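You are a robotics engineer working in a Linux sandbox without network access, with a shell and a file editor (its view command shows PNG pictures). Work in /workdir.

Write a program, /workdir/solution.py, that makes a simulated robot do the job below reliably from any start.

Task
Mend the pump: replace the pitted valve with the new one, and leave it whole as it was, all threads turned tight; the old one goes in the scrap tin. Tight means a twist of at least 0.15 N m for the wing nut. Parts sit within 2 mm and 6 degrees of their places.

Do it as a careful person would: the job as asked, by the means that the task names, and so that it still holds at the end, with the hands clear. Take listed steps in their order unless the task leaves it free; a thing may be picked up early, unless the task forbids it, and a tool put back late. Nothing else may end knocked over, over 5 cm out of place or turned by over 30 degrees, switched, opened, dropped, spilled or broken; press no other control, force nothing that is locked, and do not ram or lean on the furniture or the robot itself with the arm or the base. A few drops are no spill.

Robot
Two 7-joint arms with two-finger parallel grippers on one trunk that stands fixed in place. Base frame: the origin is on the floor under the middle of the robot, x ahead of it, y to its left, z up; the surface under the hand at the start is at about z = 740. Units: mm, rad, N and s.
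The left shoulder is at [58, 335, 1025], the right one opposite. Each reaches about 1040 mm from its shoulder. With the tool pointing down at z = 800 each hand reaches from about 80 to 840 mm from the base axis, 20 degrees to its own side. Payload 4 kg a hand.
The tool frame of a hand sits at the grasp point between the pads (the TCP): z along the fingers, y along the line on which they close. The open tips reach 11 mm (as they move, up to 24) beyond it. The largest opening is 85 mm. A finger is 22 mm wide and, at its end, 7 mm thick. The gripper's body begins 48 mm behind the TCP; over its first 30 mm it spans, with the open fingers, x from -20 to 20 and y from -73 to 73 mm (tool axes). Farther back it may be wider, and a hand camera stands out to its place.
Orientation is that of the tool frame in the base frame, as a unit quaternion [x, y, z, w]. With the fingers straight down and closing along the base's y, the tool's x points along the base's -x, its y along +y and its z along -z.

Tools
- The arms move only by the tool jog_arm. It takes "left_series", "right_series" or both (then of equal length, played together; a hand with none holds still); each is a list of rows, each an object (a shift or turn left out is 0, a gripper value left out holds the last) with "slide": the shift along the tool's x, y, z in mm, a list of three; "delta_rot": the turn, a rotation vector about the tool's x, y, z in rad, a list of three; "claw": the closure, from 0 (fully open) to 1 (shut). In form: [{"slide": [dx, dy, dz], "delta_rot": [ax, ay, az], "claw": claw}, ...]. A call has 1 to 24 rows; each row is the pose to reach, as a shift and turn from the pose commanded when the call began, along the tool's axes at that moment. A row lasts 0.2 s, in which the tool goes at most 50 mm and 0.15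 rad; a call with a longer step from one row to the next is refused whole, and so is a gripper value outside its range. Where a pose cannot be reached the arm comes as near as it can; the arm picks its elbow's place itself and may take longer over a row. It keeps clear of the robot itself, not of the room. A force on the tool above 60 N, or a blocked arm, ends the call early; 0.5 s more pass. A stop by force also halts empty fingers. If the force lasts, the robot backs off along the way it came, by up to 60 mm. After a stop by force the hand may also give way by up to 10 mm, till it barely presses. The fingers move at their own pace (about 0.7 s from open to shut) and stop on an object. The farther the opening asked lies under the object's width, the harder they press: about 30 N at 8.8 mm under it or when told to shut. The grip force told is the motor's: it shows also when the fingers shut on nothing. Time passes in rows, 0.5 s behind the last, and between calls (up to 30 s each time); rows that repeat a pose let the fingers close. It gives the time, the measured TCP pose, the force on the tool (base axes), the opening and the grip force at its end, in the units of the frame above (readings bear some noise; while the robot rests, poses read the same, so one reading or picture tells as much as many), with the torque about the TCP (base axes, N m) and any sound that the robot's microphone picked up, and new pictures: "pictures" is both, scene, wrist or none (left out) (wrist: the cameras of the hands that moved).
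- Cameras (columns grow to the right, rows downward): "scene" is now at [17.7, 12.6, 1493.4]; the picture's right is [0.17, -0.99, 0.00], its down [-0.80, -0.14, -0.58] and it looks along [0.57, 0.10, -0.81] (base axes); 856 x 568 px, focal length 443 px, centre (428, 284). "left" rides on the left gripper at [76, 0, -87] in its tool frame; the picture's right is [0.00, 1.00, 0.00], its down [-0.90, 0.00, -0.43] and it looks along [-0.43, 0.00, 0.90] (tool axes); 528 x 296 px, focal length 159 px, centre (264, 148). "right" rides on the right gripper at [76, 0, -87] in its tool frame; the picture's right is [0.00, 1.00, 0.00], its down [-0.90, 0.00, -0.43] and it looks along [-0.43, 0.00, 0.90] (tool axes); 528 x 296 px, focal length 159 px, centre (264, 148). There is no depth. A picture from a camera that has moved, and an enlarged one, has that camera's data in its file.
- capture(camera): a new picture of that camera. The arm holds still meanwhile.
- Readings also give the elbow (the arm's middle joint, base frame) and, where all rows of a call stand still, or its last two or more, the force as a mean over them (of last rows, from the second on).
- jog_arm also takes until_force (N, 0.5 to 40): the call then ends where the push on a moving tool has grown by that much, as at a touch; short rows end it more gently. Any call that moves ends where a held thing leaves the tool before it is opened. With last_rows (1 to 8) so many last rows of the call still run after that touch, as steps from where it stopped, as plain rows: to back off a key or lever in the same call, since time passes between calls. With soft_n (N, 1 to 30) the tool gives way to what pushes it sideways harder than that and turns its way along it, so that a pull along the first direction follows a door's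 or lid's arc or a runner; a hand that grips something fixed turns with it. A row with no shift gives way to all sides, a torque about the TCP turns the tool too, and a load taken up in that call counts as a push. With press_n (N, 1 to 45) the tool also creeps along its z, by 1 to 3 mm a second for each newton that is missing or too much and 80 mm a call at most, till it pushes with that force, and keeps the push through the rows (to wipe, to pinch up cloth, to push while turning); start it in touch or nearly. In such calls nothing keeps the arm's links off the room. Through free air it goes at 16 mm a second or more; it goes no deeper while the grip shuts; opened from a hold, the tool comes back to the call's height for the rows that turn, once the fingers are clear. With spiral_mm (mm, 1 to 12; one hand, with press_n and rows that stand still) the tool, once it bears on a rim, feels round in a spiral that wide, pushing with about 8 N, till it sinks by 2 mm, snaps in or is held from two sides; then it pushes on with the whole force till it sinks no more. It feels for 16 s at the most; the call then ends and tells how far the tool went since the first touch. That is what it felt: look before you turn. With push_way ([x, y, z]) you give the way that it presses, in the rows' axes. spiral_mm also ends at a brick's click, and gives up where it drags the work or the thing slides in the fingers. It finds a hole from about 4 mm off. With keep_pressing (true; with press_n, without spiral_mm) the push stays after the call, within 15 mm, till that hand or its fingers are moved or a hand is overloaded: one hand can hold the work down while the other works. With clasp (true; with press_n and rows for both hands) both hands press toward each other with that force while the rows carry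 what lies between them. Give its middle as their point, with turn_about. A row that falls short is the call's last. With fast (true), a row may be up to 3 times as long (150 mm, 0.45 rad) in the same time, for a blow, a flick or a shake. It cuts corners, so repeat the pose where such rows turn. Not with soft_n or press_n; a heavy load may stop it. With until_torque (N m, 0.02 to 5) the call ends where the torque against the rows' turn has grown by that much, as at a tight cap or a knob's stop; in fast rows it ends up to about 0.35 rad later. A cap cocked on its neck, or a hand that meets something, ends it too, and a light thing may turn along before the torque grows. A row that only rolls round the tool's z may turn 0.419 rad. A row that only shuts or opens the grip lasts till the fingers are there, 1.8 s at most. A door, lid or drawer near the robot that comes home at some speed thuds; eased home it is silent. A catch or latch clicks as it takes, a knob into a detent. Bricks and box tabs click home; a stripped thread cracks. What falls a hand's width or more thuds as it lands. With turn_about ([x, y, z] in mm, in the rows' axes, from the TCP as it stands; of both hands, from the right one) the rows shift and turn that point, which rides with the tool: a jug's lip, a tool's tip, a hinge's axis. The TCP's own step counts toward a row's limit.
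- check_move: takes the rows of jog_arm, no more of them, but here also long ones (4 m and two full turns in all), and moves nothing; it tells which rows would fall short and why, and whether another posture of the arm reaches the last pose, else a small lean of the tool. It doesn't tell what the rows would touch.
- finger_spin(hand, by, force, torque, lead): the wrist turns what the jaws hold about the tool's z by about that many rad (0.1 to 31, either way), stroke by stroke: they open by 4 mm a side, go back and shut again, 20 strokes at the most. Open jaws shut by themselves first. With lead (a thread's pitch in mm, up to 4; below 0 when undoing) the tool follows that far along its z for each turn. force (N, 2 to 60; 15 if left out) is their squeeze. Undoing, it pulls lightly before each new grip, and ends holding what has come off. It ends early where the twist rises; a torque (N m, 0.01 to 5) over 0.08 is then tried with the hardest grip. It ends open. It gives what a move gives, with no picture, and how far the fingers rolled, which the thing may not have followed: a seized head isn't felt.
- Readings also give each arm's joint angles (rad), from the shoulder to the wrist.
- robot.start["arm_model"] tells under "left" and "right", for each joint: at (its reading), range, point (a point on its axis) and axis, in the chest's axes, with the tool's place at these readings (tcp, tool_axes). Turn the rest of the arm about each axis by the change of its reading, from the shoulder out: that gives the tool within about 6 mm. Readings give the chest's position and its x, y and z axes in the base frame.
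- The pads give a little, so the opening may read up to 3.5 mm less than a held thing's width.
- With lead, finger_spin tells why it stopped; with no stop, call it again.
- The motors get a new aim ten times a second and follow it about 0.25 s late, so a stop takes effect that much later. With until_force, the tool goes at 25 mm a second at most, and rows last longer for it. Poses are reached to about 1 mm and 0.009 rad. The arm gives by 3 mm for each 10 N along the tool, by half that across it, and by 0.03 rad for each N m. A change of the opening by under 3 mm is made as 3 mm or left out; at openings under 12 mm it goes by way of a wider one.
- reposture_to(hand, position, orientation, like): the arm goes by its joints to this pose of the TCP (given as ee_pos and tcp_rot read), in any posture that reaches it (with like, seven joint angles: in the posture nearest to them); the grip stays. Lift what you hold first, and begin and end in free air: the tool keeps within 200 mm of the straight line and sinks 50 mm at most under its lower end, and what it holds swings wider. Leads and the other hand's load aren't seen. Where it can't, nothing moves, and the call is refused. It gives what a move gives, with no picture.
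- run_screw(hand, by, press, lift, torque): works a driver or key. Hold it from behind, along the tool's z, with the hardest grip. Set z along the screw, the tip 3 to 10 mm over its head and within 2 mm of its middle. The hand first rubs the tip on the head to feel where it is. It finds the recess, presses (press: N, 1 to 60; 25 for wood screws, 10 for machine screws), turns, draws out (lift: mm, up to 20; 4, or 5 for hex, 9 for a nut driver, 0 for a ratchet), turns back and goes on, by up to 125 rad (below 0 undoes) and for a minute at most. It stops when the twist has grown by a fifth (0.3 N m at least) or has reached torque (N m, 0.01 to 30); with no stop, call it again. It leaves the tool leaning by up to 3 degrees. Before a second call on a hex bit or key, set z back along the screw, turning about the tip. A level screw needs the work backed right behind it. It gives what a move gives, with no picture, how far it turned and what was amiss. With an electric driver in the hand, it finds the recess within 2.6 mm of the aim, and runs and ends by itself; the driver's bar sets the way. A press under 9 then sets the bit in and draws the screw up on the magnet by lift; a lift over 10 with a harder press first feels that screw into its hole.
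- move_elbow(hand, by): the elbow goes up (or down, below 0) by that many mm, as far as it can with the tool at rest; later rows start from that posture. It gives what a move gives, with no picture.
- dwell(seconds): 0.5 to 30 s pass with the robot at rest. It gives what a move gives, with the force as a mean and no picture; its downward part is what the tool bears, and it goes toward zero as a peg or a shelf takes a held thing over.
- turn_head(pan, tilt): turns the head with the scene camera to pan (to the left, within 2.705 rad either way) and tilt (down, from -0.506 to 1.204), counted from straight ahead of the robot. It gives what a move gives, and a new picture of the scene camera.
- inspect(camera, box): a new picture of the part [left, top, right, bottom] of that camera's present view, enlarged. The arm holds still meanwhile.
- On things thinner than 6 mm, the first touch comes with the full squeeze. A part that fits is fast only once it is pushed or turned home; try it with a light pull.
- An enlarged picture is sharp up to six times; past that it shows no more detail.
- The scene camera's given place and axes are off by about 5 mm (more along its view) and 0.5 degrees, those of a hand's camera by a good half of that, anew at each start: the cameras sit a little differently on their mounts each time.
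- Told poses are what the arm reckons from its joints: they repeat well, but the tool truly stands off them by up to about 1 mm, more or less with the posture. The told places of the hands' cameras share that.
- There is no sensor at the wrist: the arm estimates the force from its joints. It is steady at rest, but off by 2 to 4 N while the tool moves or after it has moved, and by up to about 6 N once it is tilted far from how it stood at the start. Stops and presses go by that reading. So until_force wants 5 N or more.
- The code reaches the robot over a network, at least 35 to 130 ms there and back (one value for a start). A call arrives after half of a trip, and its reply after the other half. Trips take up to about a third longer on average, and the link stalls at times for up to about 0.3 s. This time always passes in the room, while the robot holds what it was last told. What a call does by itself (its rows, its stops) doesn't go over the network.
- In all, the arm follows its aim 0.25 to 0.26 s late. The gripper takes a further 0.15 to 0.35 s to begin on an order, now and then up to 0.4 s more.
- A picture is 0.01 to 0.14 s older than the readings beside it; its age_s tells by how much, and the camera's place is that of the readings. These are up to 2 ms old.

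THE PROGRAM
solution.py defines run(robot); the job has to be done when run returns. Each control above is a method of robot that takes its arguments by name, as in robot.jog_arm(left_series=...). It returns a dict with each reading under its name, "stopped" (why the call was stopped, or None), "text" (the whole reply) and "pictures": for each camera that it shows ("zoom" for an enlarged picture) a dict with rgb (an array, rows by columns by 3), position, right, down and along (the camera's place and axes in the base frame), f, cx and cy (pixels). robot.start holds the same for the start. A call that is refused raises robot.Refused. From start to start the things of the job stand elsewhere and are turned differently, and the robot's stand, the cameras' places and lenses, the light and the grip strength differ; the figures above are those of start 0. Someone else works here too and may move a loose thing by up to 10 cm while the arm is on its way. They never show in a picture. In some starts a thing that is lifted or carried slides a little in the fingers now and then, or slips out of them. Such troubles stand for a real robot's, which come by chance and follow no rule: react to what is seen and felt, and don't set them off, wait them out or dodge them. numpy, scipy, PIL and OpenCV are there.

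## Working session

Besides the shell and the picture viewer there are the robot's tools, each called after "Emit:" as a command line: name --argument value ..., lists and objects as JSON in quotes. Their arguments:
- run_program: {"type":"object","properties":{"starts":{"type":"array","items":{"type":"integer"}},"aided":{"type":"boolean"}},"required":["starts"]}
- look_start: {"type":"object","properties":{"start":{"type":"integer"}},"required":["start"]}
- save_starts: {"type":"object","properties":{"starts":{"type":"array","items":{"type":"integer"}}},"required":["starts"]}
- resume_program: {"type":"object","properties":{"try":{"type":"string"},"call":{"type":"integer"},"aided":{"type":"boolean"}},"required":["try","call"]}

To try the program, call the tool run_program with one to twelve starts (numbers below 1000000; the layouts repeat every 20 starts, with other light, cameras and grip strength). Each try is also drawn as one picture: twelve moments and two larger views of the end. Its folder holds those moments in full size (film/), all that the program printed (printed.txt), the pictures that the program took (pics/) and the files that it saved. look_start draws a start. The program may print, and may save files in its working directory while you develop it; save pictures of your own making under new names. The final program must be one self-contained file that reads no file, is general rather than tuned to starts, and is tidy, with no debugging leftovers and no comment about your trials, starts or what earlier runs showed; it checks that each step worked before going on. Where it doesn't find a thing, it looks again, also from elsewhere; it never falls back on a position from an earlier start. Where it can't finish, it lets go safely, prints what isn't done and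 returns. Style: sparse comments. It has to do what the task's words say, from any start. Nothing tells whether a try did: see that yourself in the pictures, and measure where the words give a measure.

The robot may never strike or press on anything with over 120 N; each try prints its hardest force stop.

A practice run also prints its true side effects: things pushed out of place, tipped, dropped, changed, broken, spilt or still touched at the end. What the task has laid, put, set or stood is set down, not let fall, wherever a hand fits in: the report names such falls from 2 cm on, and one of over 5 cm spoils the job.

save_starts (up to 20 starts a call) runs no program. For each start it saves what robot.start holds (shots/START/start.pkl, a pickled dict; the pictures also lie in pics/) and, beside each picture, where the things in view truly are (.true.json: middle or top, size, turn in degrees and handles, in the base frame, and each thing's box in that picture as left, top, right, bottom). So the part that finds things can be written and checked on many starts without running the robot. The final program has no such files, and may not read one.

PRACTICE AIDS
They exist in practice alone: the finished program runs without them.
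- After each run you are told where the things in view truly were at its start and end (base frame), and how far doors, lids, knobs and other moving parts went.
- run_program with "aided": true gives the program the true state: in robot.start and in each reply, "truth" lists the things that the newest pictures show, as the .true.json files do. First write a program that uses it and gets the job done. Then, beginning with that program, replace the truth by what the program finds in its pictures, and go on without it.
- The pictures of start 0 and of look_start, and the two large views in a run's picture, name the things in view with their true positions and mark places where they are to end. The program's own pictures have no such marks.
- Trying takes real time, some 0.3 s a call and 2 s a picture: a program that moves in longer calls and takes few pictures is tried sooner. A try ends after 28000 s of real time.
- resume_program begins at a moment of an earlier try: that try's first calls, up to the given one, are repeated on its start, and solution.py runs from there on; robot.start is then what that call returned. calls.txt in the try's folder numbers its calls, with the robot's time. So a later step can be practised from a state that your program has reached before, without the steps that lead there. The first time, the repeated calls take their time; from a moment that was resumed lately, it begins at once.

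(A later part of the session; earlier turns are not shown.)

View /workdir/pics/ov0.png

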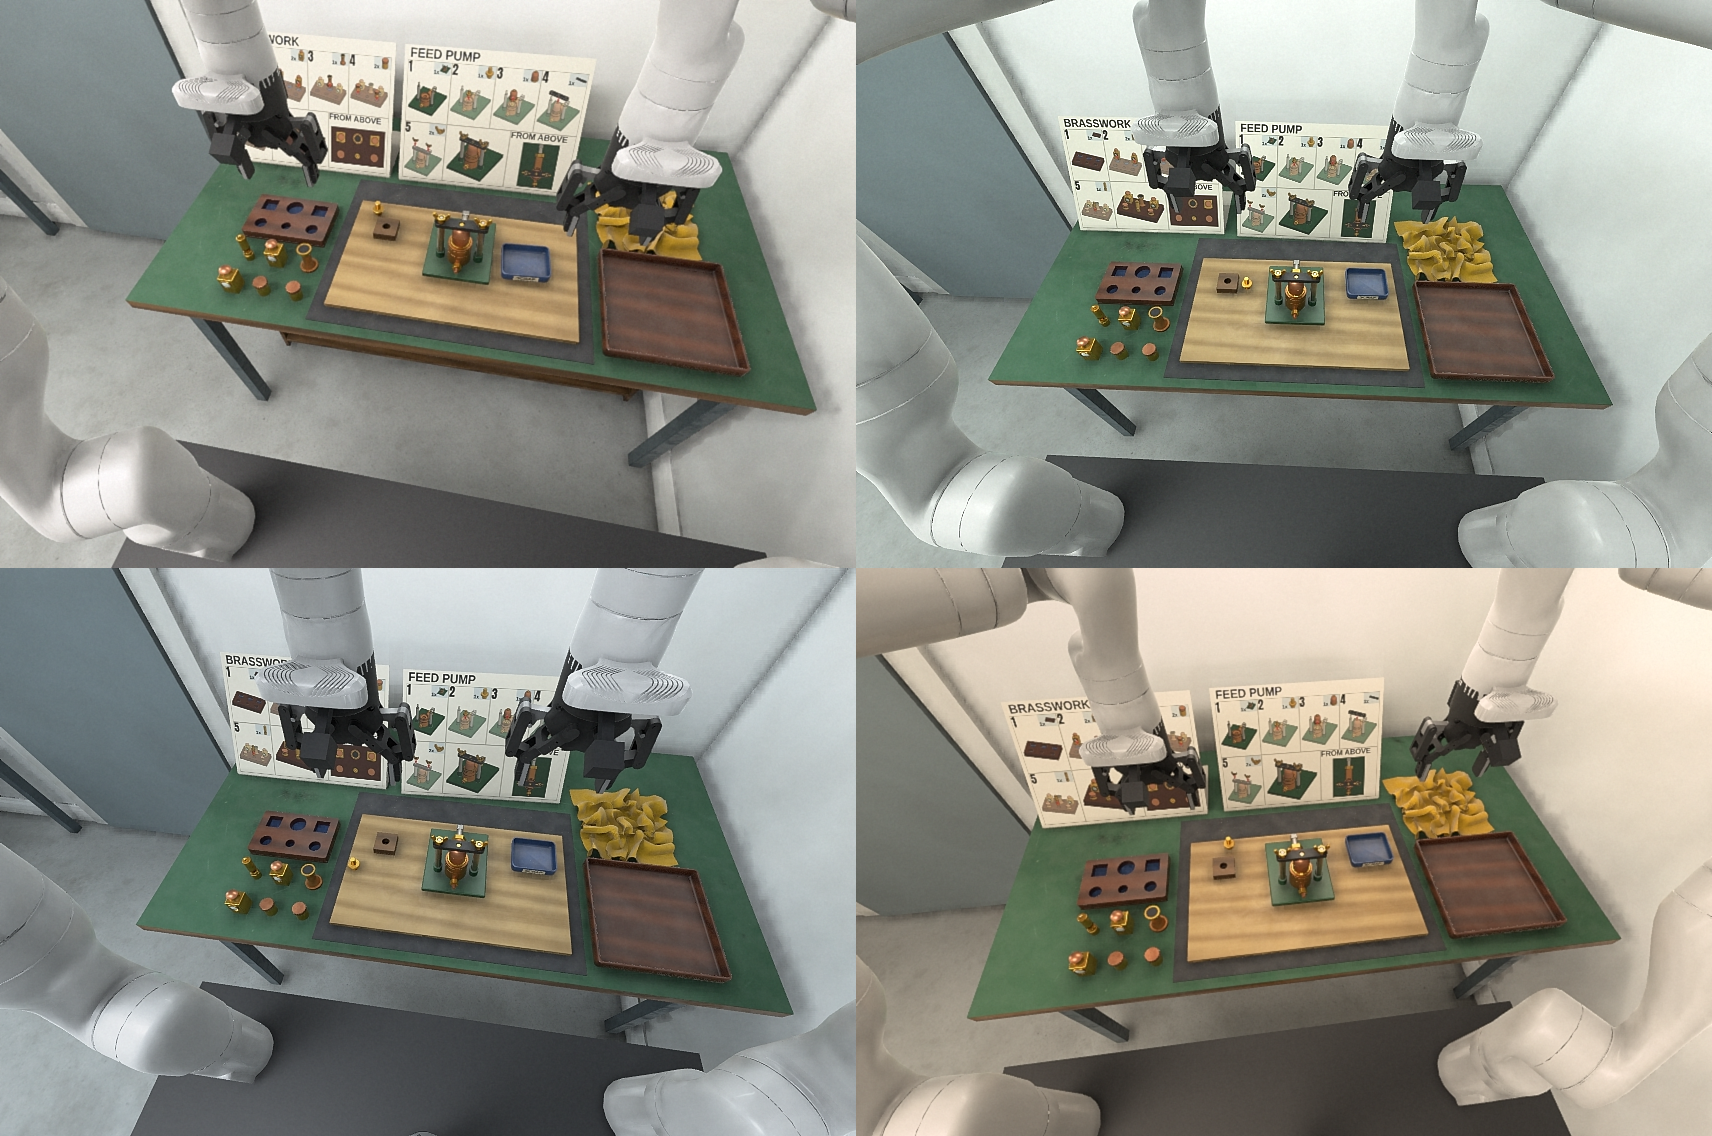

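View /workdir/pics/ov1.png

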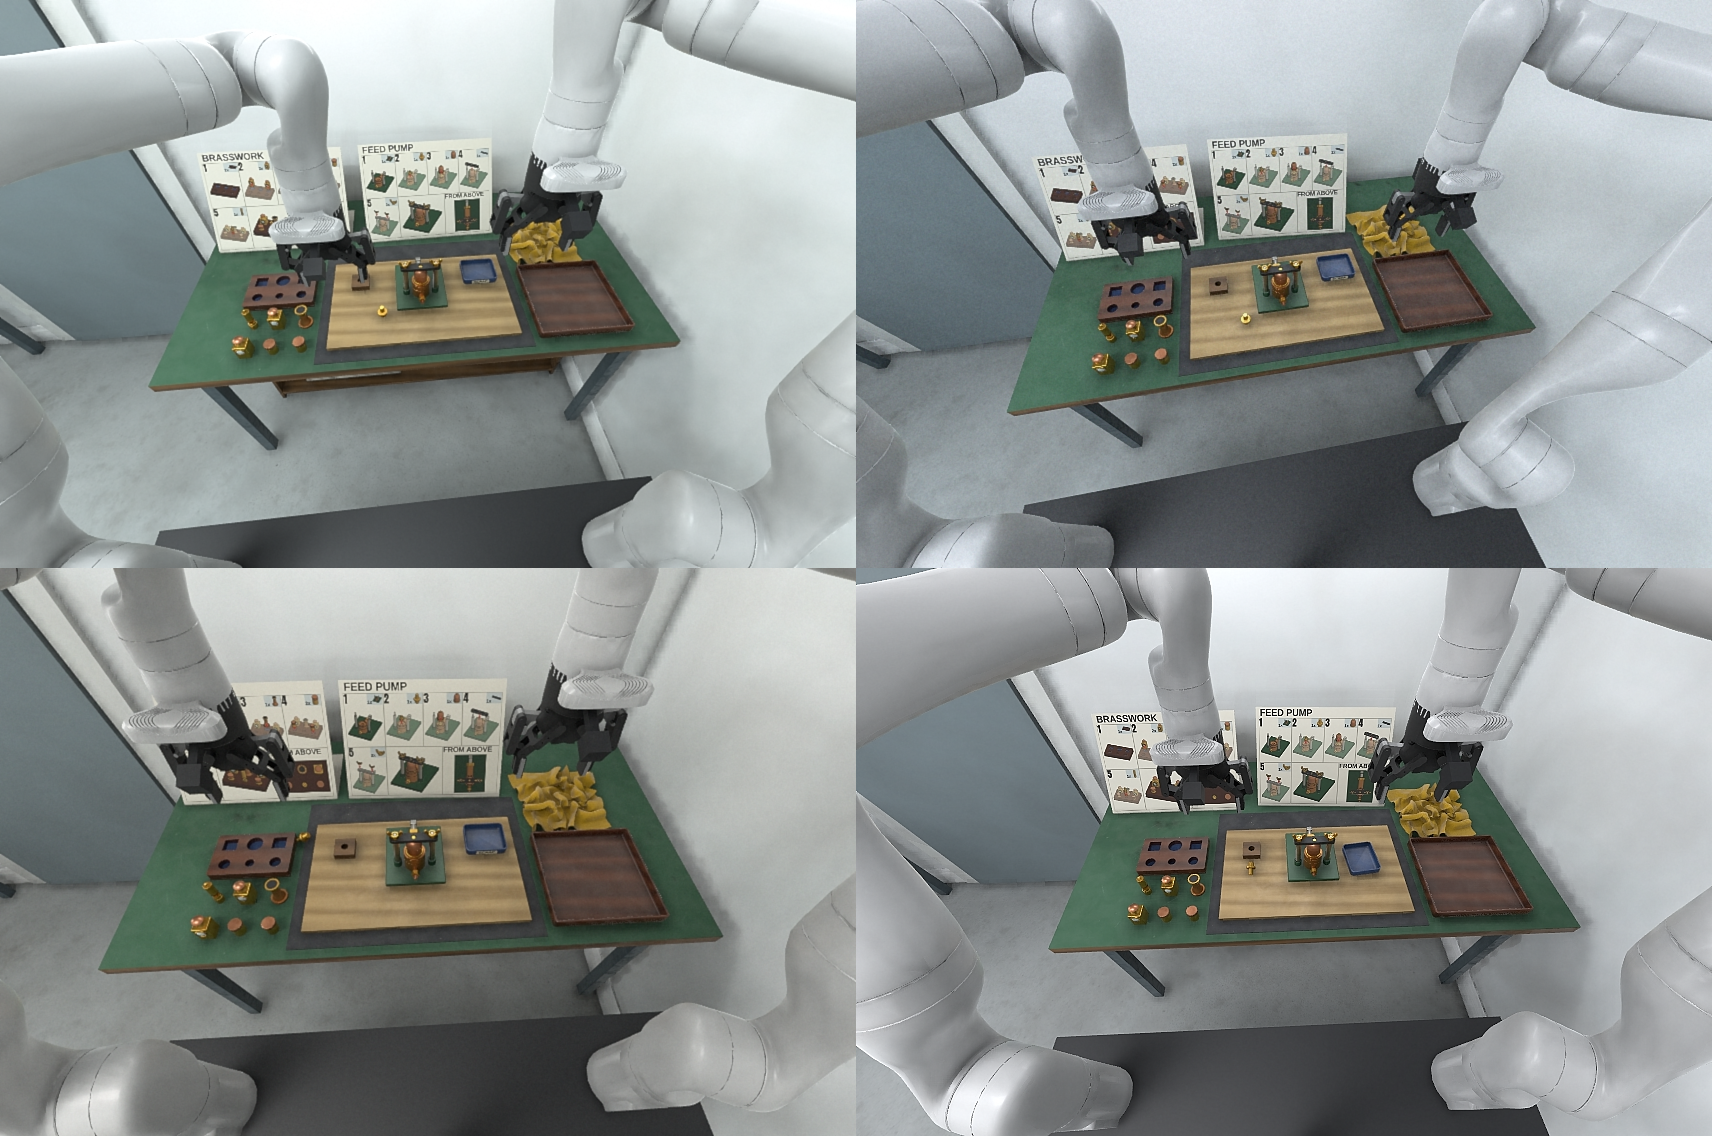

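```bash
cd /workdir; python3 -c "
import cv2,numpy as np,json
tiles=[]
for i in range(8,20):
    im=cv2.imread(f'shots/{i}/pics/000_scene.png')
    d=json.load(open(f'shots/{i}/pics/000_scene.true.json'))
    b=[t for t in d['things'] if t['name']=='air vessel'][0]['box']
    cx,cy=(b[0]+b[2])//2,(b[1]+b[3])//2
    c=im[max(0,cy-70):cy+110,cx-190:cx+130]
    c=cv2.resize(c,(576,324),interpolation=cv2.INTER_CUBIC)
    cv2.putText(c,str(i),(5,25),0,0.9,(0,0,255),2)
    tiles.append(c)
cv2.imwrite('pics/ov_rest.png',np.vstack([np.hstack(tiles[k:k+3]) for k in range(0,12,3)]))
"
cat > solution.py <<'EOF'
import numpy as np, cv2, json
from scipy.spatial.transform import Rotation as Rot

def proj(p, X):
    d = np.asarray(X, float) - p['position']
    z = d @ p['along']
    return np.array([p['cx'] + p['f'] * (d @ p['right']) / z, p['cy'] + p['f'] * (d @ p['down']) / z])

def run(robot):
    s = robot.start
    p = s['pictures']['scene']
    T = {t['name']: t for t in s['truth']} if isinstance(s['truth'], list) else None
    print(s['truth'])
    r = robot.inspect(camera='scene', box=[400, 40, 600, 200])
    print(r['text'])
    print({k: (v if k != 'rgb' else v.shape) for k, v in r['pictures']['zoom'].items()})
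    robot.inspect(camera='scene', box=[400, 50, 510, 125])
    robot.inspect(camera='scene', box=[490, 55, 600, 130])
    robot.inspect(camera='scene', box=[395, 115, 590, 200])
    robot.inspect(camera='scene', box=[400, 200, 520, 290])
    robot.inspect(camera='scene', box=[350, 190, 430, 250])
EOF
```

```text
(no output)
```

View /workdir/pics/ov_rest.png

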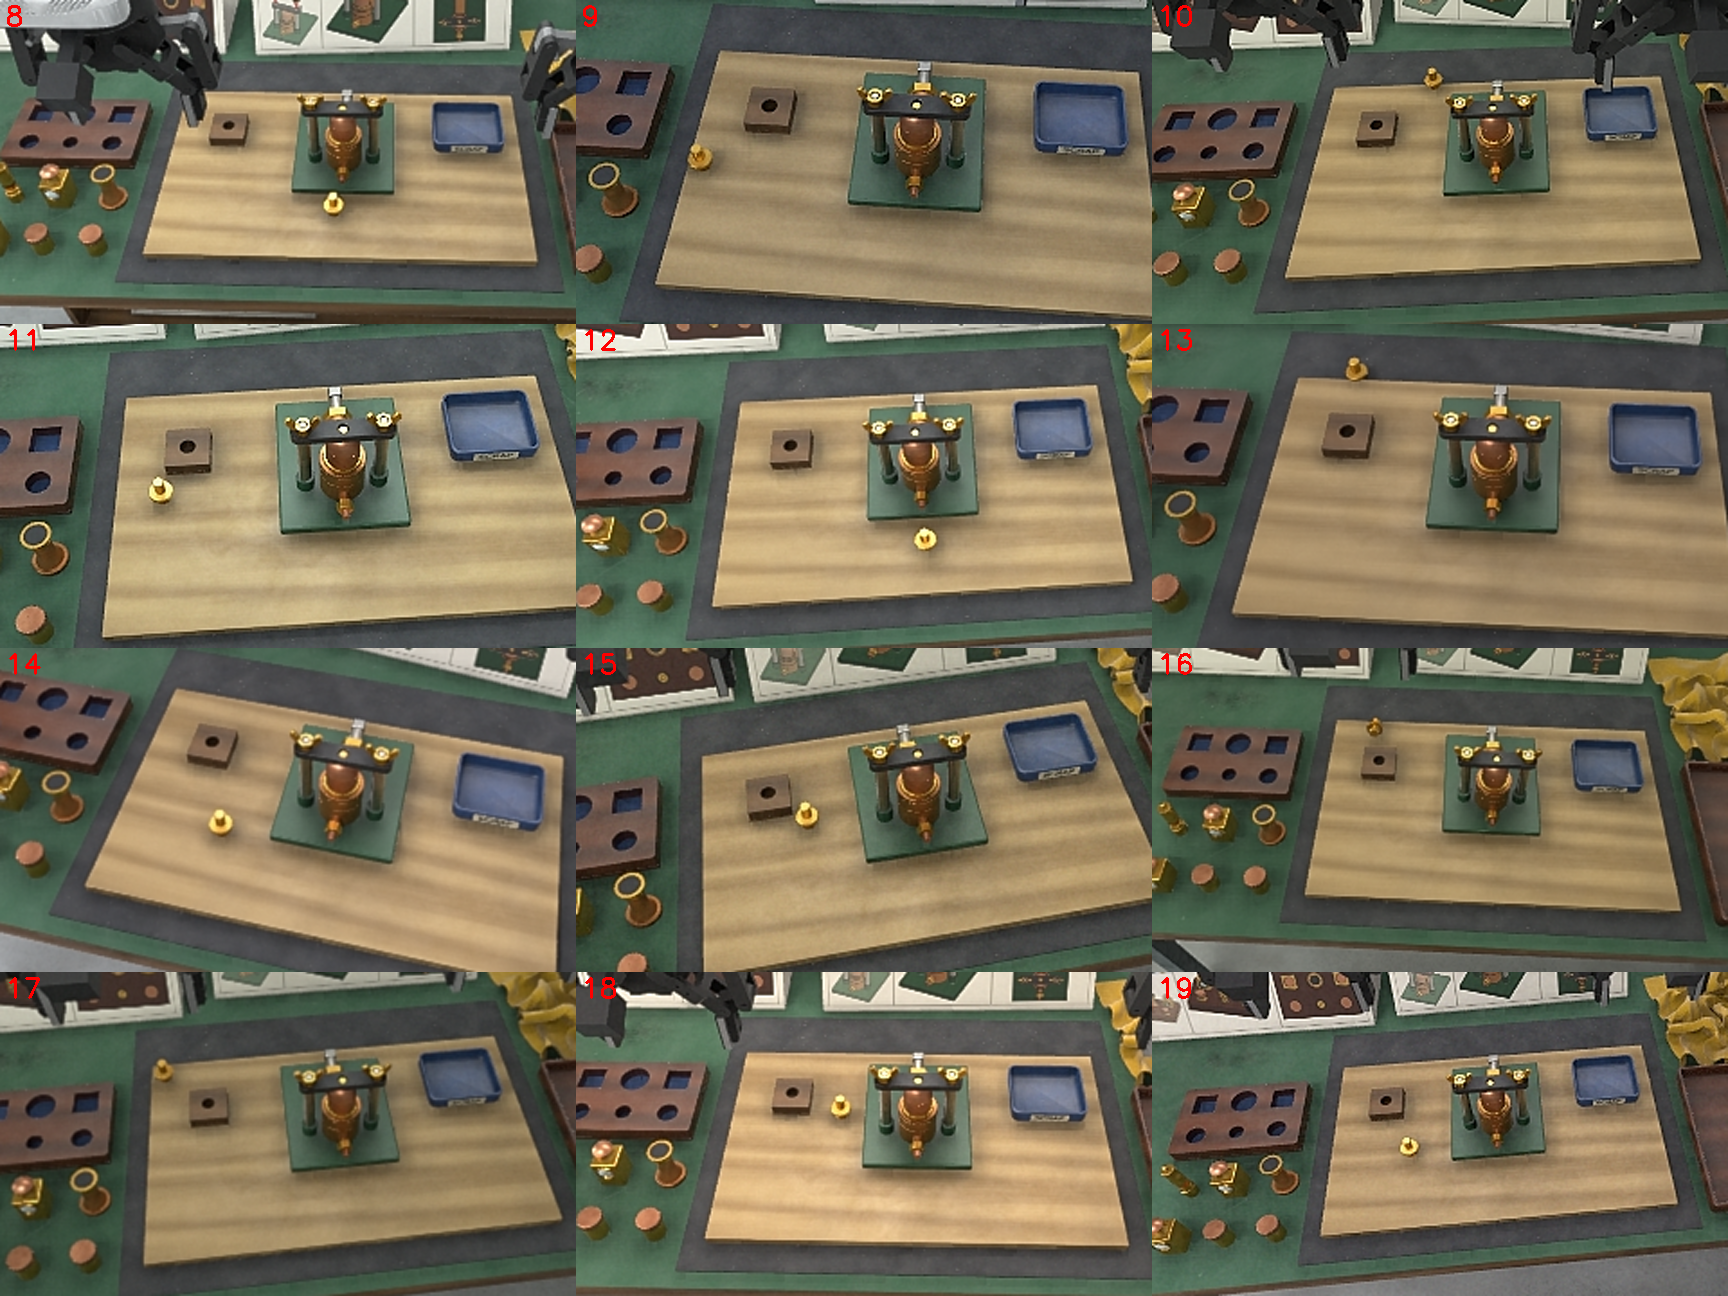

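Emit:
run_program --starts '[0]' --aided true

```text
start 0: the program ran to its end; ended at 1 s after 6 calls; force stops 0; side effects: none; picture: runs/002_start0/film.png
truly, at the start (base frame, mm): new valve middle [721.0, 251.0, 773.0], turned -132.0 degrees; air vessel middle [615.0, 50.0, 838.0], turned -90.0 degrees; clamp bar middle [615.0, 50.0, 864.0], turned -90.0 degrees; wing nut middle [615.0, 90.0, 879.0], turned -90.0 degrees; wing nut middle [615.0, 10.0, 879.0], turned -90.0 degrees; pump tin top [625.0, -89.0, 759.0], turned -86.0 degrees; grease cup middle [475.0, 365.0, 758.0], turned -90.0 degrees; safety valve middle [555.0, 365.0, 769.0], turned -90.0 degrees; grease cup middle [475.0, 435.0, 758.0], turned -90.0 degrees; engine lamp middle [553.0, 435.0, 773.0], turned -90.0 degrees; scrap tin middle [625.0, -89.0, 766.0], turned -86.0 degrees; engine lamp middle [473.0, 500.0, 773.0], turned -90.0 degrees; whistle middle [555.0, 500.0, 777.0], turned -90.0 degrees; feed pump middle [645.0, 50.0, 817.0], turned -90.0 degrees; wooden tray middle [570.0, -370.0, 754.0], turned -90.0 degrees; pump kit board middle [610.0, 50.0, 758.0], turned -90.0 degrees
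truly, at the end (base frame, mm): new valve middle [721.0, 251.0, 773.0], turned -132.0 degrees; air vessel middle [615.0, 50.0, 838.0], turned -90.0 degrees; clamp bar middle [615.0, 50.0, 864.0], turned -90.0 degrees; wing nut middle [615.0, 90.0, 879.0], turned -90.0 degrees; wing nut middle [615.0, 10.0, 879.0], turned -90.0 degrees; pump tin top [625.0, -89.0, 759.0], turned -86.0 degrees; grease cup middle [475.0, 365.0, 758.0], turned -90.0 degrees; safety valve middle [555.0, 365.0, 769.0], turned -90.0 degrees; grease cup middle [475.0, 435.0, 758.0], turned -90.0 degrees; engine lamp middle [553.0, 435.0, 773.0], turned -90.0 degrees; scrap tin middle [625.0, -89.0, 766.0], turned -86.0 degrees; engine lamp middle [473.0, 500.0, 773.0], turned -90.0 degrees; whistle middle [555.0, 500.0, 777.0], turned -90.0 degrees; feed pump middle [645.0, 50.0, 817.0], turned -90.0 degrees; wooden tray middle [570.0, -370.0, 754.0], turned -90.0 degrees; pump kit board middle [610.0, 50.0, 758.0], turned -90.0 degrees
[{'name': 'new valve', 'centre': [721.0, 251.0, 773.0], 'size': [26.0, 26.0, 36.0], 'yaw': -132.0, 'tilt': 0, 'foot_top_z': [755.0, 791.0]}, {'name': 'air vessel', 'centre': [615.0, 50.0, 838.0], 'size': [40.0, 40.0, 55.0], 'yaw': -90.0, 'tilt': 0, 'foot_top_z': [811.0, 866.0]}, {'name': 'clamp bar', 'centre': [615.0, 50.0, 864.0], 'size': [106.0, 22.0, 10.0], 'yaw': -90.0, 'tilt': 0, 'foot_top_z': [859.0, 869.0]}, {'name': 'wing nut', 'centre': [615.0, 90.0, 879.0], 'size': [34.0, 16.0, 21.0], 'yaw': -90.0, 'tilt': 0, 'foot_top_z': [869.0, 890.0]}, {'name': 'wing nut', 'centre': [615.0, 10.0, 879.0], 'size': [34.0, 16.0, 21.0], 'yaw': -90.0, 'tilt': 0, 'foot_top_z': [869.0, 890.0]}, {'name': 'pump tin', 'top': [625.0, -89.0, 759.0], 'size': [94.0, 79.0], 'yaw':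 -86.0}, {'name': 'grease cup', 'centre': [475.0, 365.0, 758.0], 'size': [29.0, 29.0, 36.0], 'yaw': -90.0, 'tilt': 0, 'foot_top_z': [740.0, 776.0]}, {'name': 'safety valve', 'centre': [555.0, 365.0, 769.0], 'size': [38.0, 38.0, 58.0], 'yaw': -90.0, 'tilt': 0, 'foot_top_z': [740.0, 798.0]}, {'name': 'grease cup', 'centre': [475.0, 435.0, 758.0], 'size': [29.0, 29.0, 36.0], 'yaw': -90.0, 'tilt': 0, 'foot_top_z': [740.0, 776.0]}, {'name': 'engine lamp', 'centre': [553.0, 435.0, 773.0], 'size': [32.0, 35.0, 66.0], 'yaw': -90.0, 'tilt': 0, 'foot_top_z': [740.0, 806.0]}, {'name': 'scrap tin', 'centre': [625.0, -89.0, 766.0], 'size': [100.0, 85.0, 22.0], 'yaw': -86.0, 'tilt': 0, 'foot_top_z': [755.0, 777.0]}, {'name': 'engine lamp', 'centre': [473.0, 500.0, 773.0], 'size': [32.0, 35.0, 66.0], 'yaw': -90.0, 'tilt': 0, 'foot_top_z': [740.0, 806.0]}, {'name': 'whistle', 'centre': [555.0, 500.0, 777.0], 'size': [20.0, 20.0, 75.0], 'yaw': -90.0, 'tilt': 0, 'foot_top_z': [740.0, 815.0]}, {'name': 'feed pump', 'centre': [645.0, 50.0, 817.0], 'size': [140.0, 170.0, 123.0], 'yaw': -90.0, 'tilt': 0, 'foot_top_z': [755.0, 878.0]}, {'name': 'wooden tray', 'centre': [570.0, -370.0, 754.0], 'size': [250.0, 250.0, 28.0], 'yaw': -90.0, 'tilt': 0, 'foot_top_z': [740.0, 768.0]}, {'name': 'pump kit board', 'centre': [610.0, 50.0, 758.0], 'size': [500.0, 300.0, 30.0], 'yaw': -90.0, 'tilt': 0, 'foot_top_z': [743.0, 773.0]}]
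3.55 times; it has an f, cx and cy of its own
{'position': array([  17.7,   12.6, 1493.4]), 'right': array([ 0.1694, -0.9855,  0.    ]), 'down': array([-0.801 , -0.1377, -0.5826]), 'along': array([ 0.5741,  0.0987, -0.8128]), 'f': 1572.5, 'cx': 172.4, 'cy': 866.2, 'age_s': 0.048, 'rgb': (568, 856, 3)}
```

```bash
cd /workdir; ls -R runs/002_start0 | head -50; cat runs/002_start0/calls.txt; python3 -c "
import cv2,numpy as np,glob
fs=sorted(glob.glob('runs/002_start0/pics/*zoom*.png'))
print(fs)
ims=[cv2.imread(f) for f in fs]
cv2.imwrite('pics/z.png',np.vstack([np.hstack(ims[1:3]),np.hstack(ims[3:5])]))
"
```

```text
runs/002_start0:
calls.txt
film
film.png
pics
printed.txt
solution.py

runs/002_start0/film:
00_0s.png
01_0s.png
02_0s.png
03_0s.png
04_0s.png
05_0s.png
06_1s.png
07_1s.png
08_1s.png
09_1s.png
10_1s.png
11_1s.png

runs/002_start0/pics:
000_left.json
000_left.png
000_right.json
000_right.png
000_scene.json
000_scene.png
001_zoom.json
001_zoom.png
002_zoom.json
002_zoom.png
003_zoom.json
003_zoom.png
004_zoom.json
004_zoom.png
005_zoom.json
005_zoom.png
006_zoom.json
006_zoom.png
1 0.1 s inspect
2 0.2 s inspect
3 0.3 s inspect
4 0.4 s inspect
5 0.5 s inspect
6 0.6 s inspect
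['runs/002_start0/pics/001_zoom.png', 'runs/002_start0/pics/002_zoom.png', 'runs/002_start0/pics/003_zoom.png', 'runs/002_start0/pics/004_zoom.png', 'runs/002_start0/pics/005_zoom.png', 'runs/002_start0/pics/006_zoom.png']
```

View /workdir/pics/z.png

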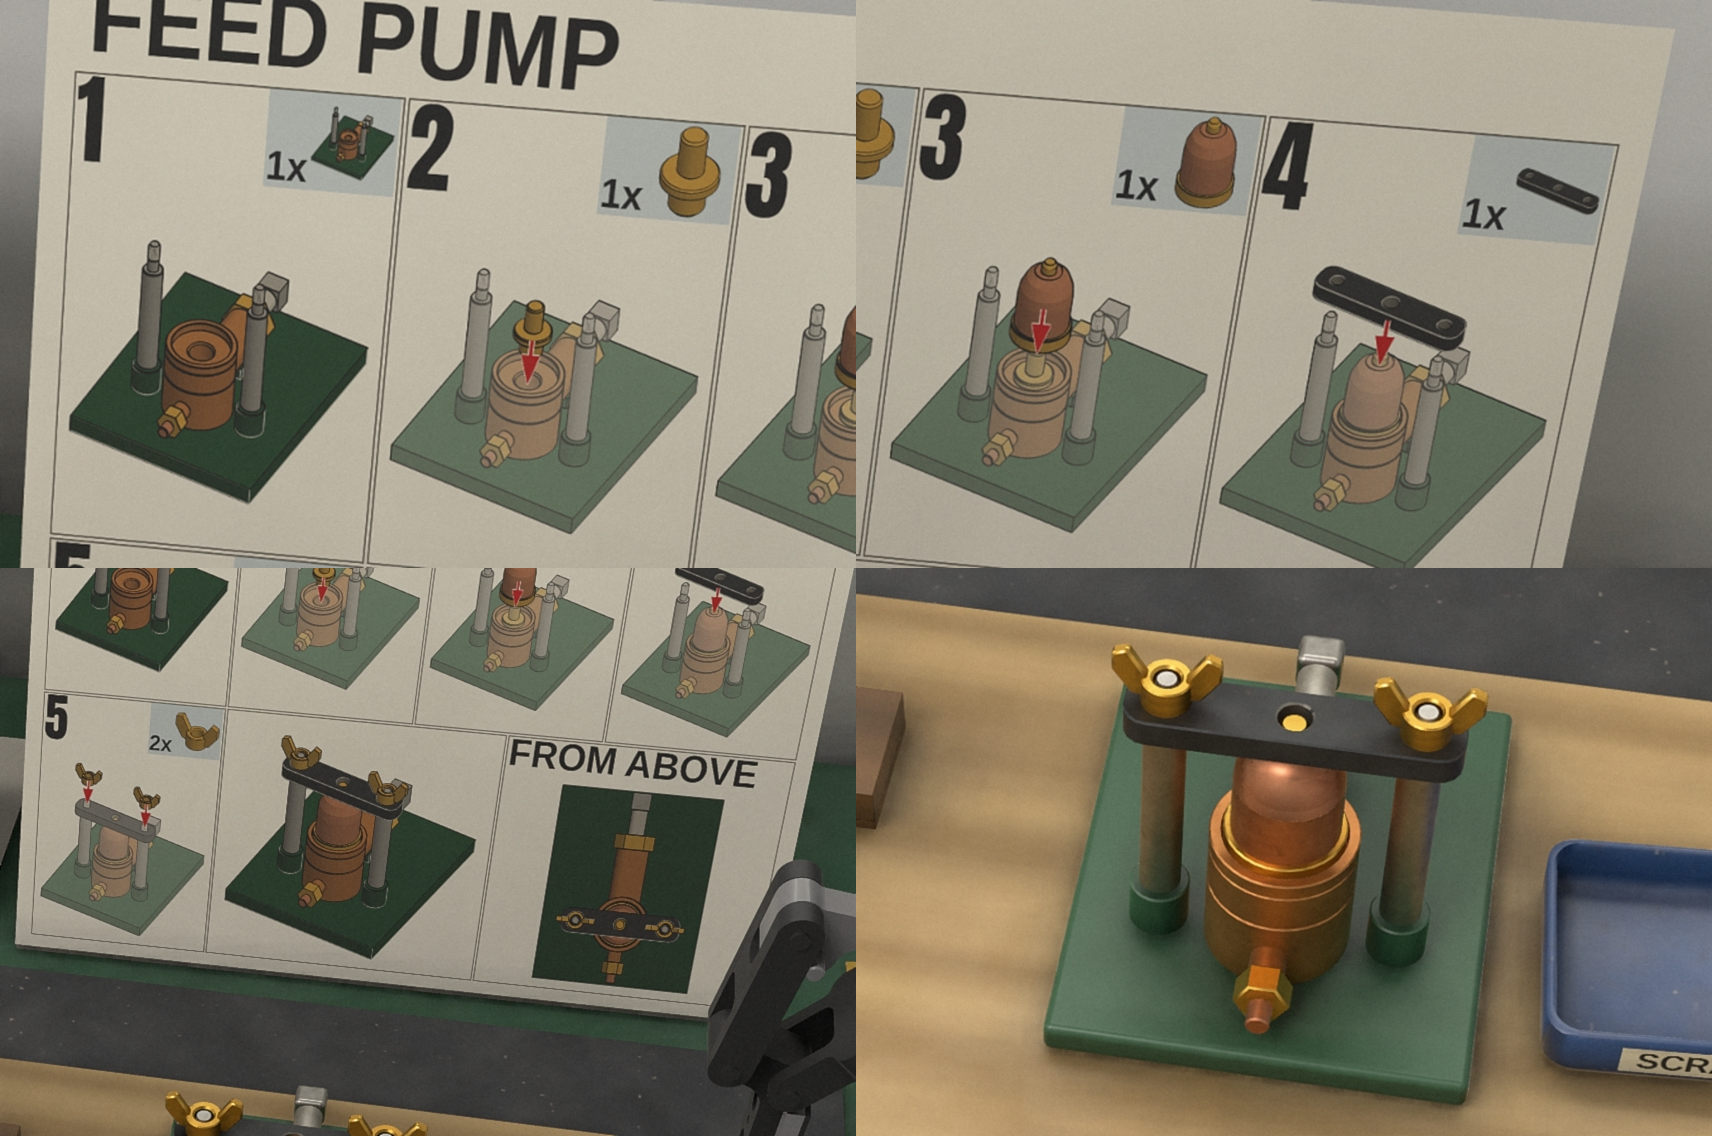

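View /workdir/runs/002_start0/pics/006_zoom.png

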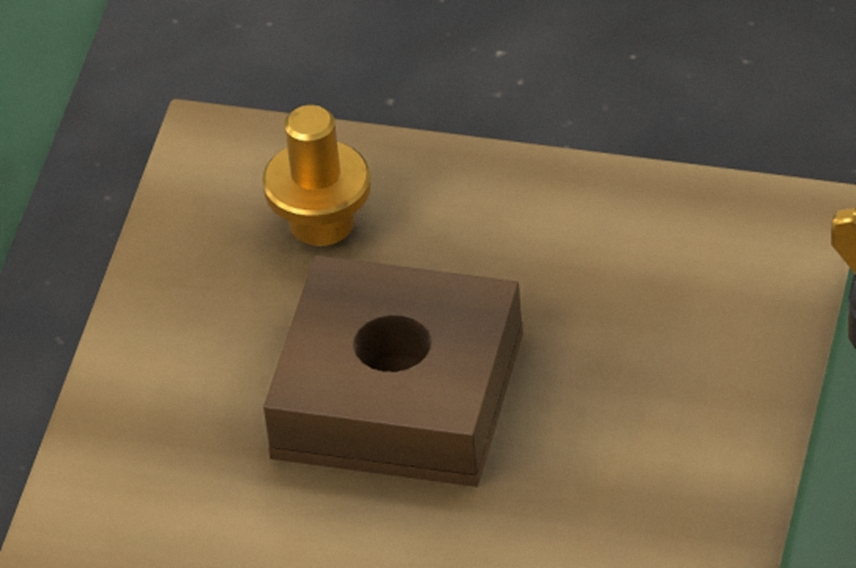

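View /workdir/runs/002_start0/film.png

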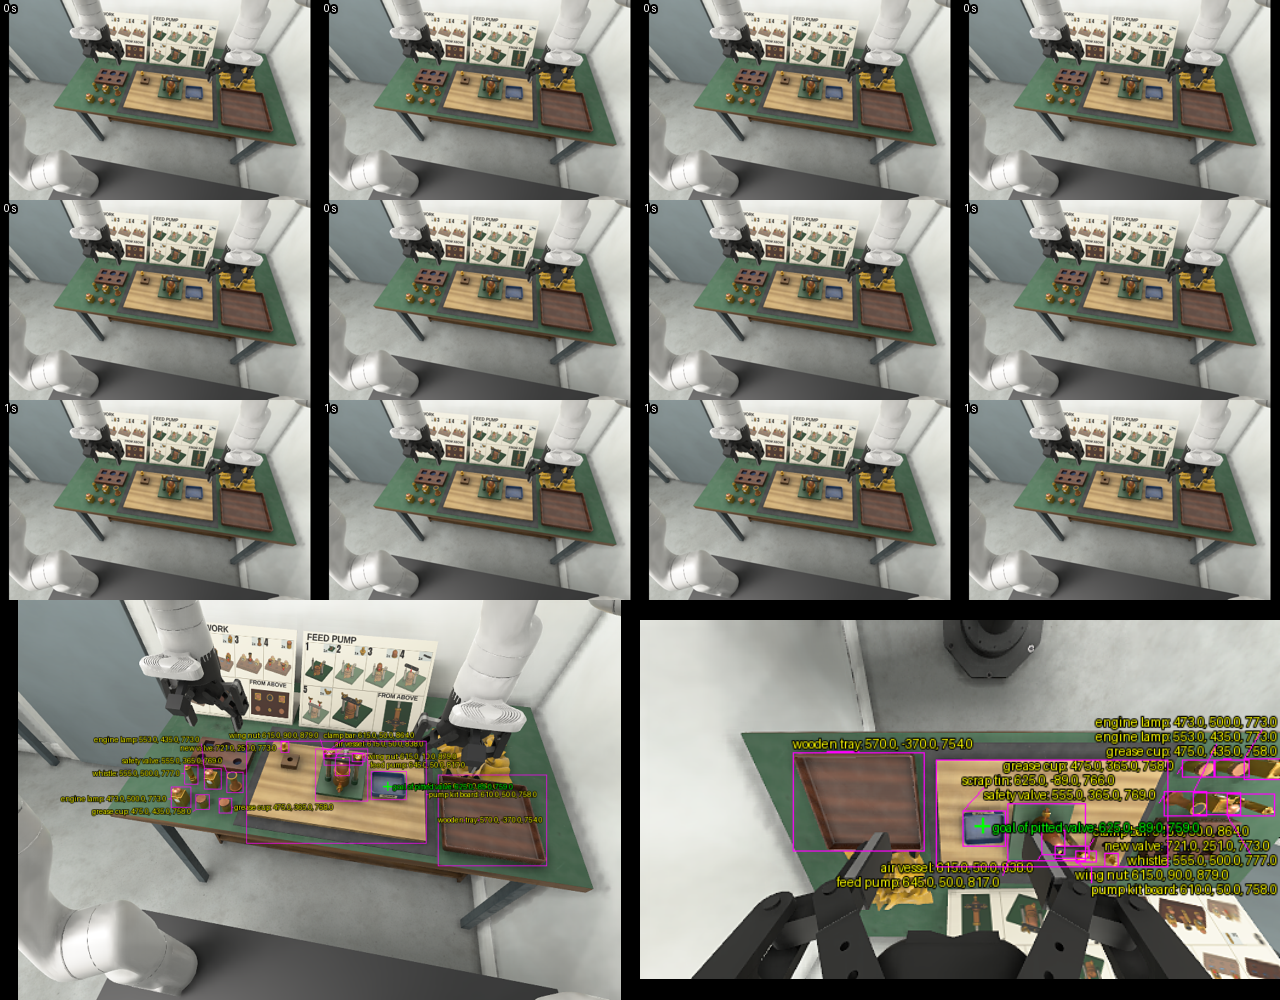

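```bash
mkdir -p /workdir/dev && cd /workdir && cat > dev/lib0.py <<'EOF'
import numpy as np, cv2, json, pickle, time
from scipy.spatial.transform import Rotation as Rot

DOWN = np.diag([-1.0, 1.0, -1.0])
def rz(a): return Rot.from_rotvec([0, 0, a]).as_matrix()
def ry(a): return Rot.from_rotvec([0, a, 0]).as_matrix()
def proj(p, X):
    d = np.asarray(X, float) - p['position']
    z = d @ p['along']
    return np.stack([p['cx'] + p['f'] * (d @ p['right']) / z, p['cy'] + p['f'] * (d @ p['down']) / z], -1)

SHOTS = []
class Arm:
    def __init__(s, robot, side):
        s.robot, s.side = robot, side
        s.take(robot.start)
        s.cam0 = robot.start['pictures'].get(side) if robot.start.get('pictures') else None
    def take(s, r):
        s.r = r
        s.p = np.array(r[s.side + '_ee_pos'], float)
        s.R = Rot.from_quat(r[s.side + '_tcp_rot']).as_matrix()
        s.w = r[s.side + '_gripper_width']
        s.q = r[s.side + '_joint angles']
        return r
    def say(s, tag=''):
        r = s.r
        k = s.side
        print(tag, 't', r['time'], 'p', s.p, 'rv', np.round(Rot.from_matrix(s.R @ DOWN).as_rotvec(), 3), 'w', s.w, 'g', r[k + '_grasp_force'], 'F', r[k + '_force'], 'M', r[k + '_moment'], 'q7', s.q[6], 'stop', r['stopped'])
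        extra = [l for l in r['text'].split('\n') if not l.startswith(('left_', 'right_', 'time', 'chest', 'head'))]
        if extra: print('    ', extra)
    def jog(s, rows, **kw):
        return s.take(s.robot.jog_arm(**{s.side + '_series': rows}, **kw))
    def go(s, p, R=None, claw=None, step=35, turn=0.14, **kw):
        R = s.R if R is None else R
        while True:
            d = s.R.T @ (np.asarray(p, float) - s.p)
            rv = Rot.from_matrix(s.R.T @ R).as_rotvec()
            n = int(max(1, np.ceil(np.linalg.norm(d) / step), np.ceil(np.linalg.norm(rv) / turn)))
            rows = [dict(slide=list(d * (i + 1) / n), delta_rot=list(rv * (i + 1) / n)) for i in range(min(n, 24))]
            if claw is not None:
                for r in rows: r['claw'] = claw
            r = s.jog(rows, **kw)
            if n <= 24 or r['stopped']: return r
    def fine(s, p, R):
        s.go(p, R)
        if np.linalg.norm(s.p - p) > 0.3: s.go(p, R)
    def grip(s, w):
        return s.jog([dict(claw=float(np.clip(1 - w / 85, 0, 1)))])
    def zoom(s, X, half, tag=''):
        cam = dict(position=s.p + s.R @ [76, 0, -87], right=s.R @ [0, 1, 0], down=s.R @ [-.902, 0, -.431], along=s.R @ [-.431, 0, .902], f=s.f, cx=264, cy=148)
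        u, v = proj(cam, X)
        hw, hh = half, half * 296 / 528
        u = np.clip(u, hw, 528 - hw); v = np.clip(v, hh, 296 - hh)
        r = s.robot.inspect(camera=s.side, box=[int(u - hw), int(v - hh), int(u + hw), int(v + hh)])
        pic = r['pictures']['zoom']
        SHOTS.append(dict(tag=tag, side=s.side, pic=pic, p=s.p.copy(), R=s.R.copy(), w=s.w, truth=r.get('truth')))
        return pic
def dump():
    pickle.dump(SHOTS, open('shots.pkl', 'wb'))
def things(r, name):
    return [t for t in r['truth'] if t['name'] == name]
EOF
cat > dev/e1.py <<'EOF'
def run(robot):
    L, R = Arm(robot, 'left'), Arm(robot, 'right')
    L.f = robot.start['pictures']['left']['f']
    c = np.array(things(robot.start, 'clamp bar')[0]['centre'])
    R.go([400, -380, 1100]); R.say('parked')
    for yaw in [0, np.pi/2, np.pi, 1.5*np.pi]:
        L.go(L.p * [1, 1, 0] + [0, 0, max(L.p[2], 950)])
        L.fine([c[0], c[1], 925], rz(yaw) @ DOWN); L.say('view')
        L.zoom(c + [0, 0, 10], 88, 'bar')
        L.zoom(c + [0, 40, 14], 44, 'nutL')
        L.zoom(c + [0, -40, 14], 44, 'nutR')
        robot.capture(camera='left')
    for yaw in [np.pi, np.pi/2]:
        L.go([c[0], c[1] + 40, 950], rz(yaw) @ DOWN)
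    L.fine([c[0], c[1] + 40, 950], DOWN)
    for w in [40, 20, 0]:
        L.grip(w); L.say('grip %d' % w)
        L.zoom(L.p + L.R @ [0, 0, 15], 44, 'fingers')
    L.grip(40)
    L.fine([c[0], c[1] + 40, 871.5 + 24], DOWN); L.say('at nut')
    L.zoom(c + [0, 40, 14], 44, 'nut open')
    L.grip(0); L.say('shut')
    L.zoom(c + [0, 40, 14], 44, 'nut held')
    dump()
    print(robot.check_move(left_series=[dict(slide=[-300, -100, 0])]))
EOF
cat dev/lib0.py dev/e1.py > solution.py
```

```text
(no output)
```

Emit:
run_program --starts '[1]' --aided true

```text
start 1: the program ran to its end; ended at 41 s after 46 calls; force stops 0; side effects: pump nut0 is still touched; picture: runs/003_start1/film.png
truly, at the start (base frame, mm): new valve middle [565.0, 121.0, 773.0], turned 31.0 degrees; air vessel middle [515.0, 0.0, 838.0], turned -90.0 degrees; clamp bar middle [515.0, 0.0, 864.0], turned -90.0 degrees; wing nut middle [515.0, 40.0, 879.0], turned -90.0 degrees; wing nut middle [515.0, -40.0, 879.0], turned -90.0 degrees; pump tin top [580.0, -175.0, 759.0], turned -90.0 degrees; scrap tin middle [580.0, -175.0, 766.0], turned -90.0 degrees; feed pump middle [545.0, 0.0, 817.0], turned -90.0 degrees; pump kit board middle [510.0, 0.0, 758.0], turned -90.0 degrees; safety valve middle [455.0, 315.0, 769.0], turned -90.0 degrees; grease cup middle [375.0, 315.0, 758.0], turned -90.0 degrees; engine lamp middle [453.0, 385.0, 773.0], turned -90.0 degrees
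truly, at the end (base frame, mm): new valve middle [565.0, 121.0, 773.0], turned 31.0 degrees; air vessel middle [515.0, 0.0, 838.0], turned -90.0 degrees; clamp bar middle [515.0, 0.0, 864.0], turned -90.0 degrees; wing nut middle [515.0, 40.0, 879.0], turned -90.0 degrees; wing nut middle [515.0, -40.0, 879.0], turned -90.0 degrees; pump tin top [580.0, -175.0, 759.0], turned -90.0 degrees; feed pump middle [545.0, 0.0, 817.0], turned -90.0 degrees; pump kit board middle [510.0, 0.0, 758.0], turned -90.0 degrees; scrap tin middle [580.0, -175.0, 766.0], turned -90.0 degrees; safety valve middle [455.0, 315.0, 769.0], turned -90.0 degrees; grease cup middle [375.0, 315.0, 758.0], turned -90.0 degrees; leaflet middle [846.0, -41.0, 873.0], turned -91.0 degrees; wooden tray middle [470.0, -420.0, 754.0], turned -90.0 degrees; engine lamp middle [453.0, 385.0, 773.0], turned -90.0 degrees; carrying block middle [570.0, 395.0, 752.0], turned -90.0 degrees; grease cup middle [375.0, 385.0, 758.0], turned -90.0 degrees
 is at the shoulder); short by 137.0 mm and 0.0 rad; no clear posture reaches the last pose from here)', 'left hand would fall short': 'row 1 (row 1: joint 4 at its end (1 is at the shoulder); short by 137.0 mm and 0.0 rad; no clear posture reaches the last pose from here)', 'truth': [{'name': 'new valve', 'centre': [565.0, 121.0, 773.0], 'size': [26.0, 26.0, 36.0], 'yaw': 31.0, 'tilt': 0, 'foot_top_z': [755.0, 791.0]}, {'name': 'air vessel', 'centre': [515.0, 0.0, 838.0], 'size': [40.0, 40.0, 55.0], 'yaw': -90.0, 'tilt': 0, 'foot_top_z': [811.0, 866.0]}, {'name': 'clamp bar', 'centre': [515.0, 0.0, 864.0], 'size': [106.0, 22.0, 10.0], 'yaw': -90.0, 'tilt': 0, 'foot_top_z': [859.0, 869.0]}, {'name': 'wing nut', 'centre': [515.0, 40.0, 879.0], 'size': [34.0, 16.0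, 21.0], 'yaw': -90.0, 'tilt': 0, 'foot_top_z': [869.0, 890.0]}, {'name': 'wing nut', 'centre': [515.0, -40.0, 879.0], 'size': [34.0, 16.0, 21.0], 'yaw': -90.0, 'tilt': 0, 'foot_top_z': [869.0, 890.0]}, {'name': 'pump tin', 'top': [580.0, -175.0, 759.0], 'size': [94.0, 79.0], 'yaw': -90.0}, {'name': 'feed pump', 'centre': [545.0, 0.0, 817.0], 'size': [140.0, 170.0, 123.0], 'yaw': -90.0, 'tilt': 0, 'foot_top_z': [755.0, 878.0]}, {'name': 'pump kit board', 'centre': [510.0, 0.0, 758.0], 'size': [500.0, 300.0, 30.0], 'yaw': -90.0, 'tilt': 0, 'foot_top_z': [743.0, 773.0]}, {'name': 'scrap tin', 'centre': [580.0, -175.0, 766.0], 'size': [100.0, 85.0, 22.0], 'yaw': -90.0, 'tilt': 0, 'foot_top_z': [755.0, 777.0]}, {'name': 'safety valve', 'centre': [455.0, 315.0, 769.0], 'size': [38.0, 38.0, 58.0], 'yaw': -90.0, 'tilt': 0, 'foot_top_z': [740.0, 798.0]}, {'name': 'grease cup', 'centre': [375.0, 315.0, 758.0], 'size': [29.0, 29.0, 36.0], 'yaw': -90.0, 'tilt': 0, 'foot_top_z': [740.0, 776.0]}, {'name': 'leaflet', 'centre': [846.0, -41.0, 873.0], 'size': [420.0, 193.0, 265.0], 'yaw': -91.0, 'tilt': 0, 'foot_top_z': [740.0, 1005.0]}, {'name': 'wooden tray', 'centre': [470.0, -420.0, 754.0], 'size': [250.0, 250.0, 28.0], 'yaw': -90.0, 'tilt': 0, 'foot_top_z': [740.0, 768.0]}, {'name': 'engine lamp', 'centre': [453.0, 385.0, 773.0], 'size': [32.0, 35.0, 66.0], 'yaw': -90.0, 'tilt': 0, 'foot_top_z': [740.0, 806.0]}, {'name': 'carrying block', 'centre': [570.0, 395.0, 752.0], 'size': [190.0, 120.0, 24.0], 'yaw': -90.0, 'tilt': 0, 'foot_top_z': [740.0, 764.0]}, {'name': 'grease cup', 'centre': [375.0, 385.0, 758.0], 'size': [29.0, 29.0, 36.0], 'yaw': -90.0, 'tilt': 0, 'foot_top_z': [740.0, 776.0]}], 'pictures': {}}
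```

Emit:
save_starts --starts '[20,21,22,23,24,25,26,27,28,29,30,31,32,33,34,35,36,37,38,39]'

```text
shots/20: start.pkl, pics/000_scene.true.json, pics/000_right.true.json, pics/000_left.true.json
shots/21: start.pkl, pics/000_scene.true.json, pics/000_right.true.json, pics/000_left.true.json
shots/22: start.pkl, pics/000_scene.true.json, pics/000_right.true.json, pics/000_left.true.json
shots/23: start.pkl, pics/000_scene.true.json, pics/000_right.true.json, pics/000_left.true.json
shots/24: start.pkl, pics/000_scene.true.json, pics/000_right.true.json, pics/000_left.true.json
shots/25: start.pkl, pics/000_scene.true.json, pics/000_right.true.json, pics/000_left.true.json
shots/26: start.pkl, pics/000_scene.true.json, pics/000_right.true.json, pics/000_left.true.json
shots/27: start.pkl, pics/000_scene.true.json, pics/000_right.true.json, pics/000_left.true.json
shots/28: start.pkl, pics/000_scene.true.json, pics/000_right.true.json, pics/000_left.true.json
shots/29: start.pkl, pics/000_scene.true.json, pics/000_right.true.json, pics/000_left.true.json
shots/30: start.pkl, pics/000_scene.true.json, pics/000_right.true.json, pics/000_left.true.json
shots/31: start.pkl, pics/000_scene.true.json, pics/000_right.true.json, pics/000_left.true.json
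shots/32: start.pkl, pics/000_scene.true.json, pics/000_right.true.json, pics/000_left.true.json
shots/33: start.pkl, pics/000_scene.true.json, pics/000_right.true.json, pics/000_left.true.json
shots/34: start.pkl, pics/000_scene.true.json, pics/000_right.true.json, pics/000_left.true.json
shots/35: start.pkl, pics/000_scene.true.json, pics/000_right.true.json, pics/000_left.true.json
shots/36: start.pkl, pics/000_scene.true.json, pics/000_right.true.json, pics/000_left.true.json
shots/37: start.pkl, pics/000_scene.true.json, pics/000_right.true.json, pics/000_left.true.json
shots/38: start.pkl, pics/000_scene.true.json, pics/000_right.true.json, pics/000_left.true.json
shots/39: start.pkl, pics/000_scene.true.json, pics/000_right.true.json, pics/000_left.true.json
```

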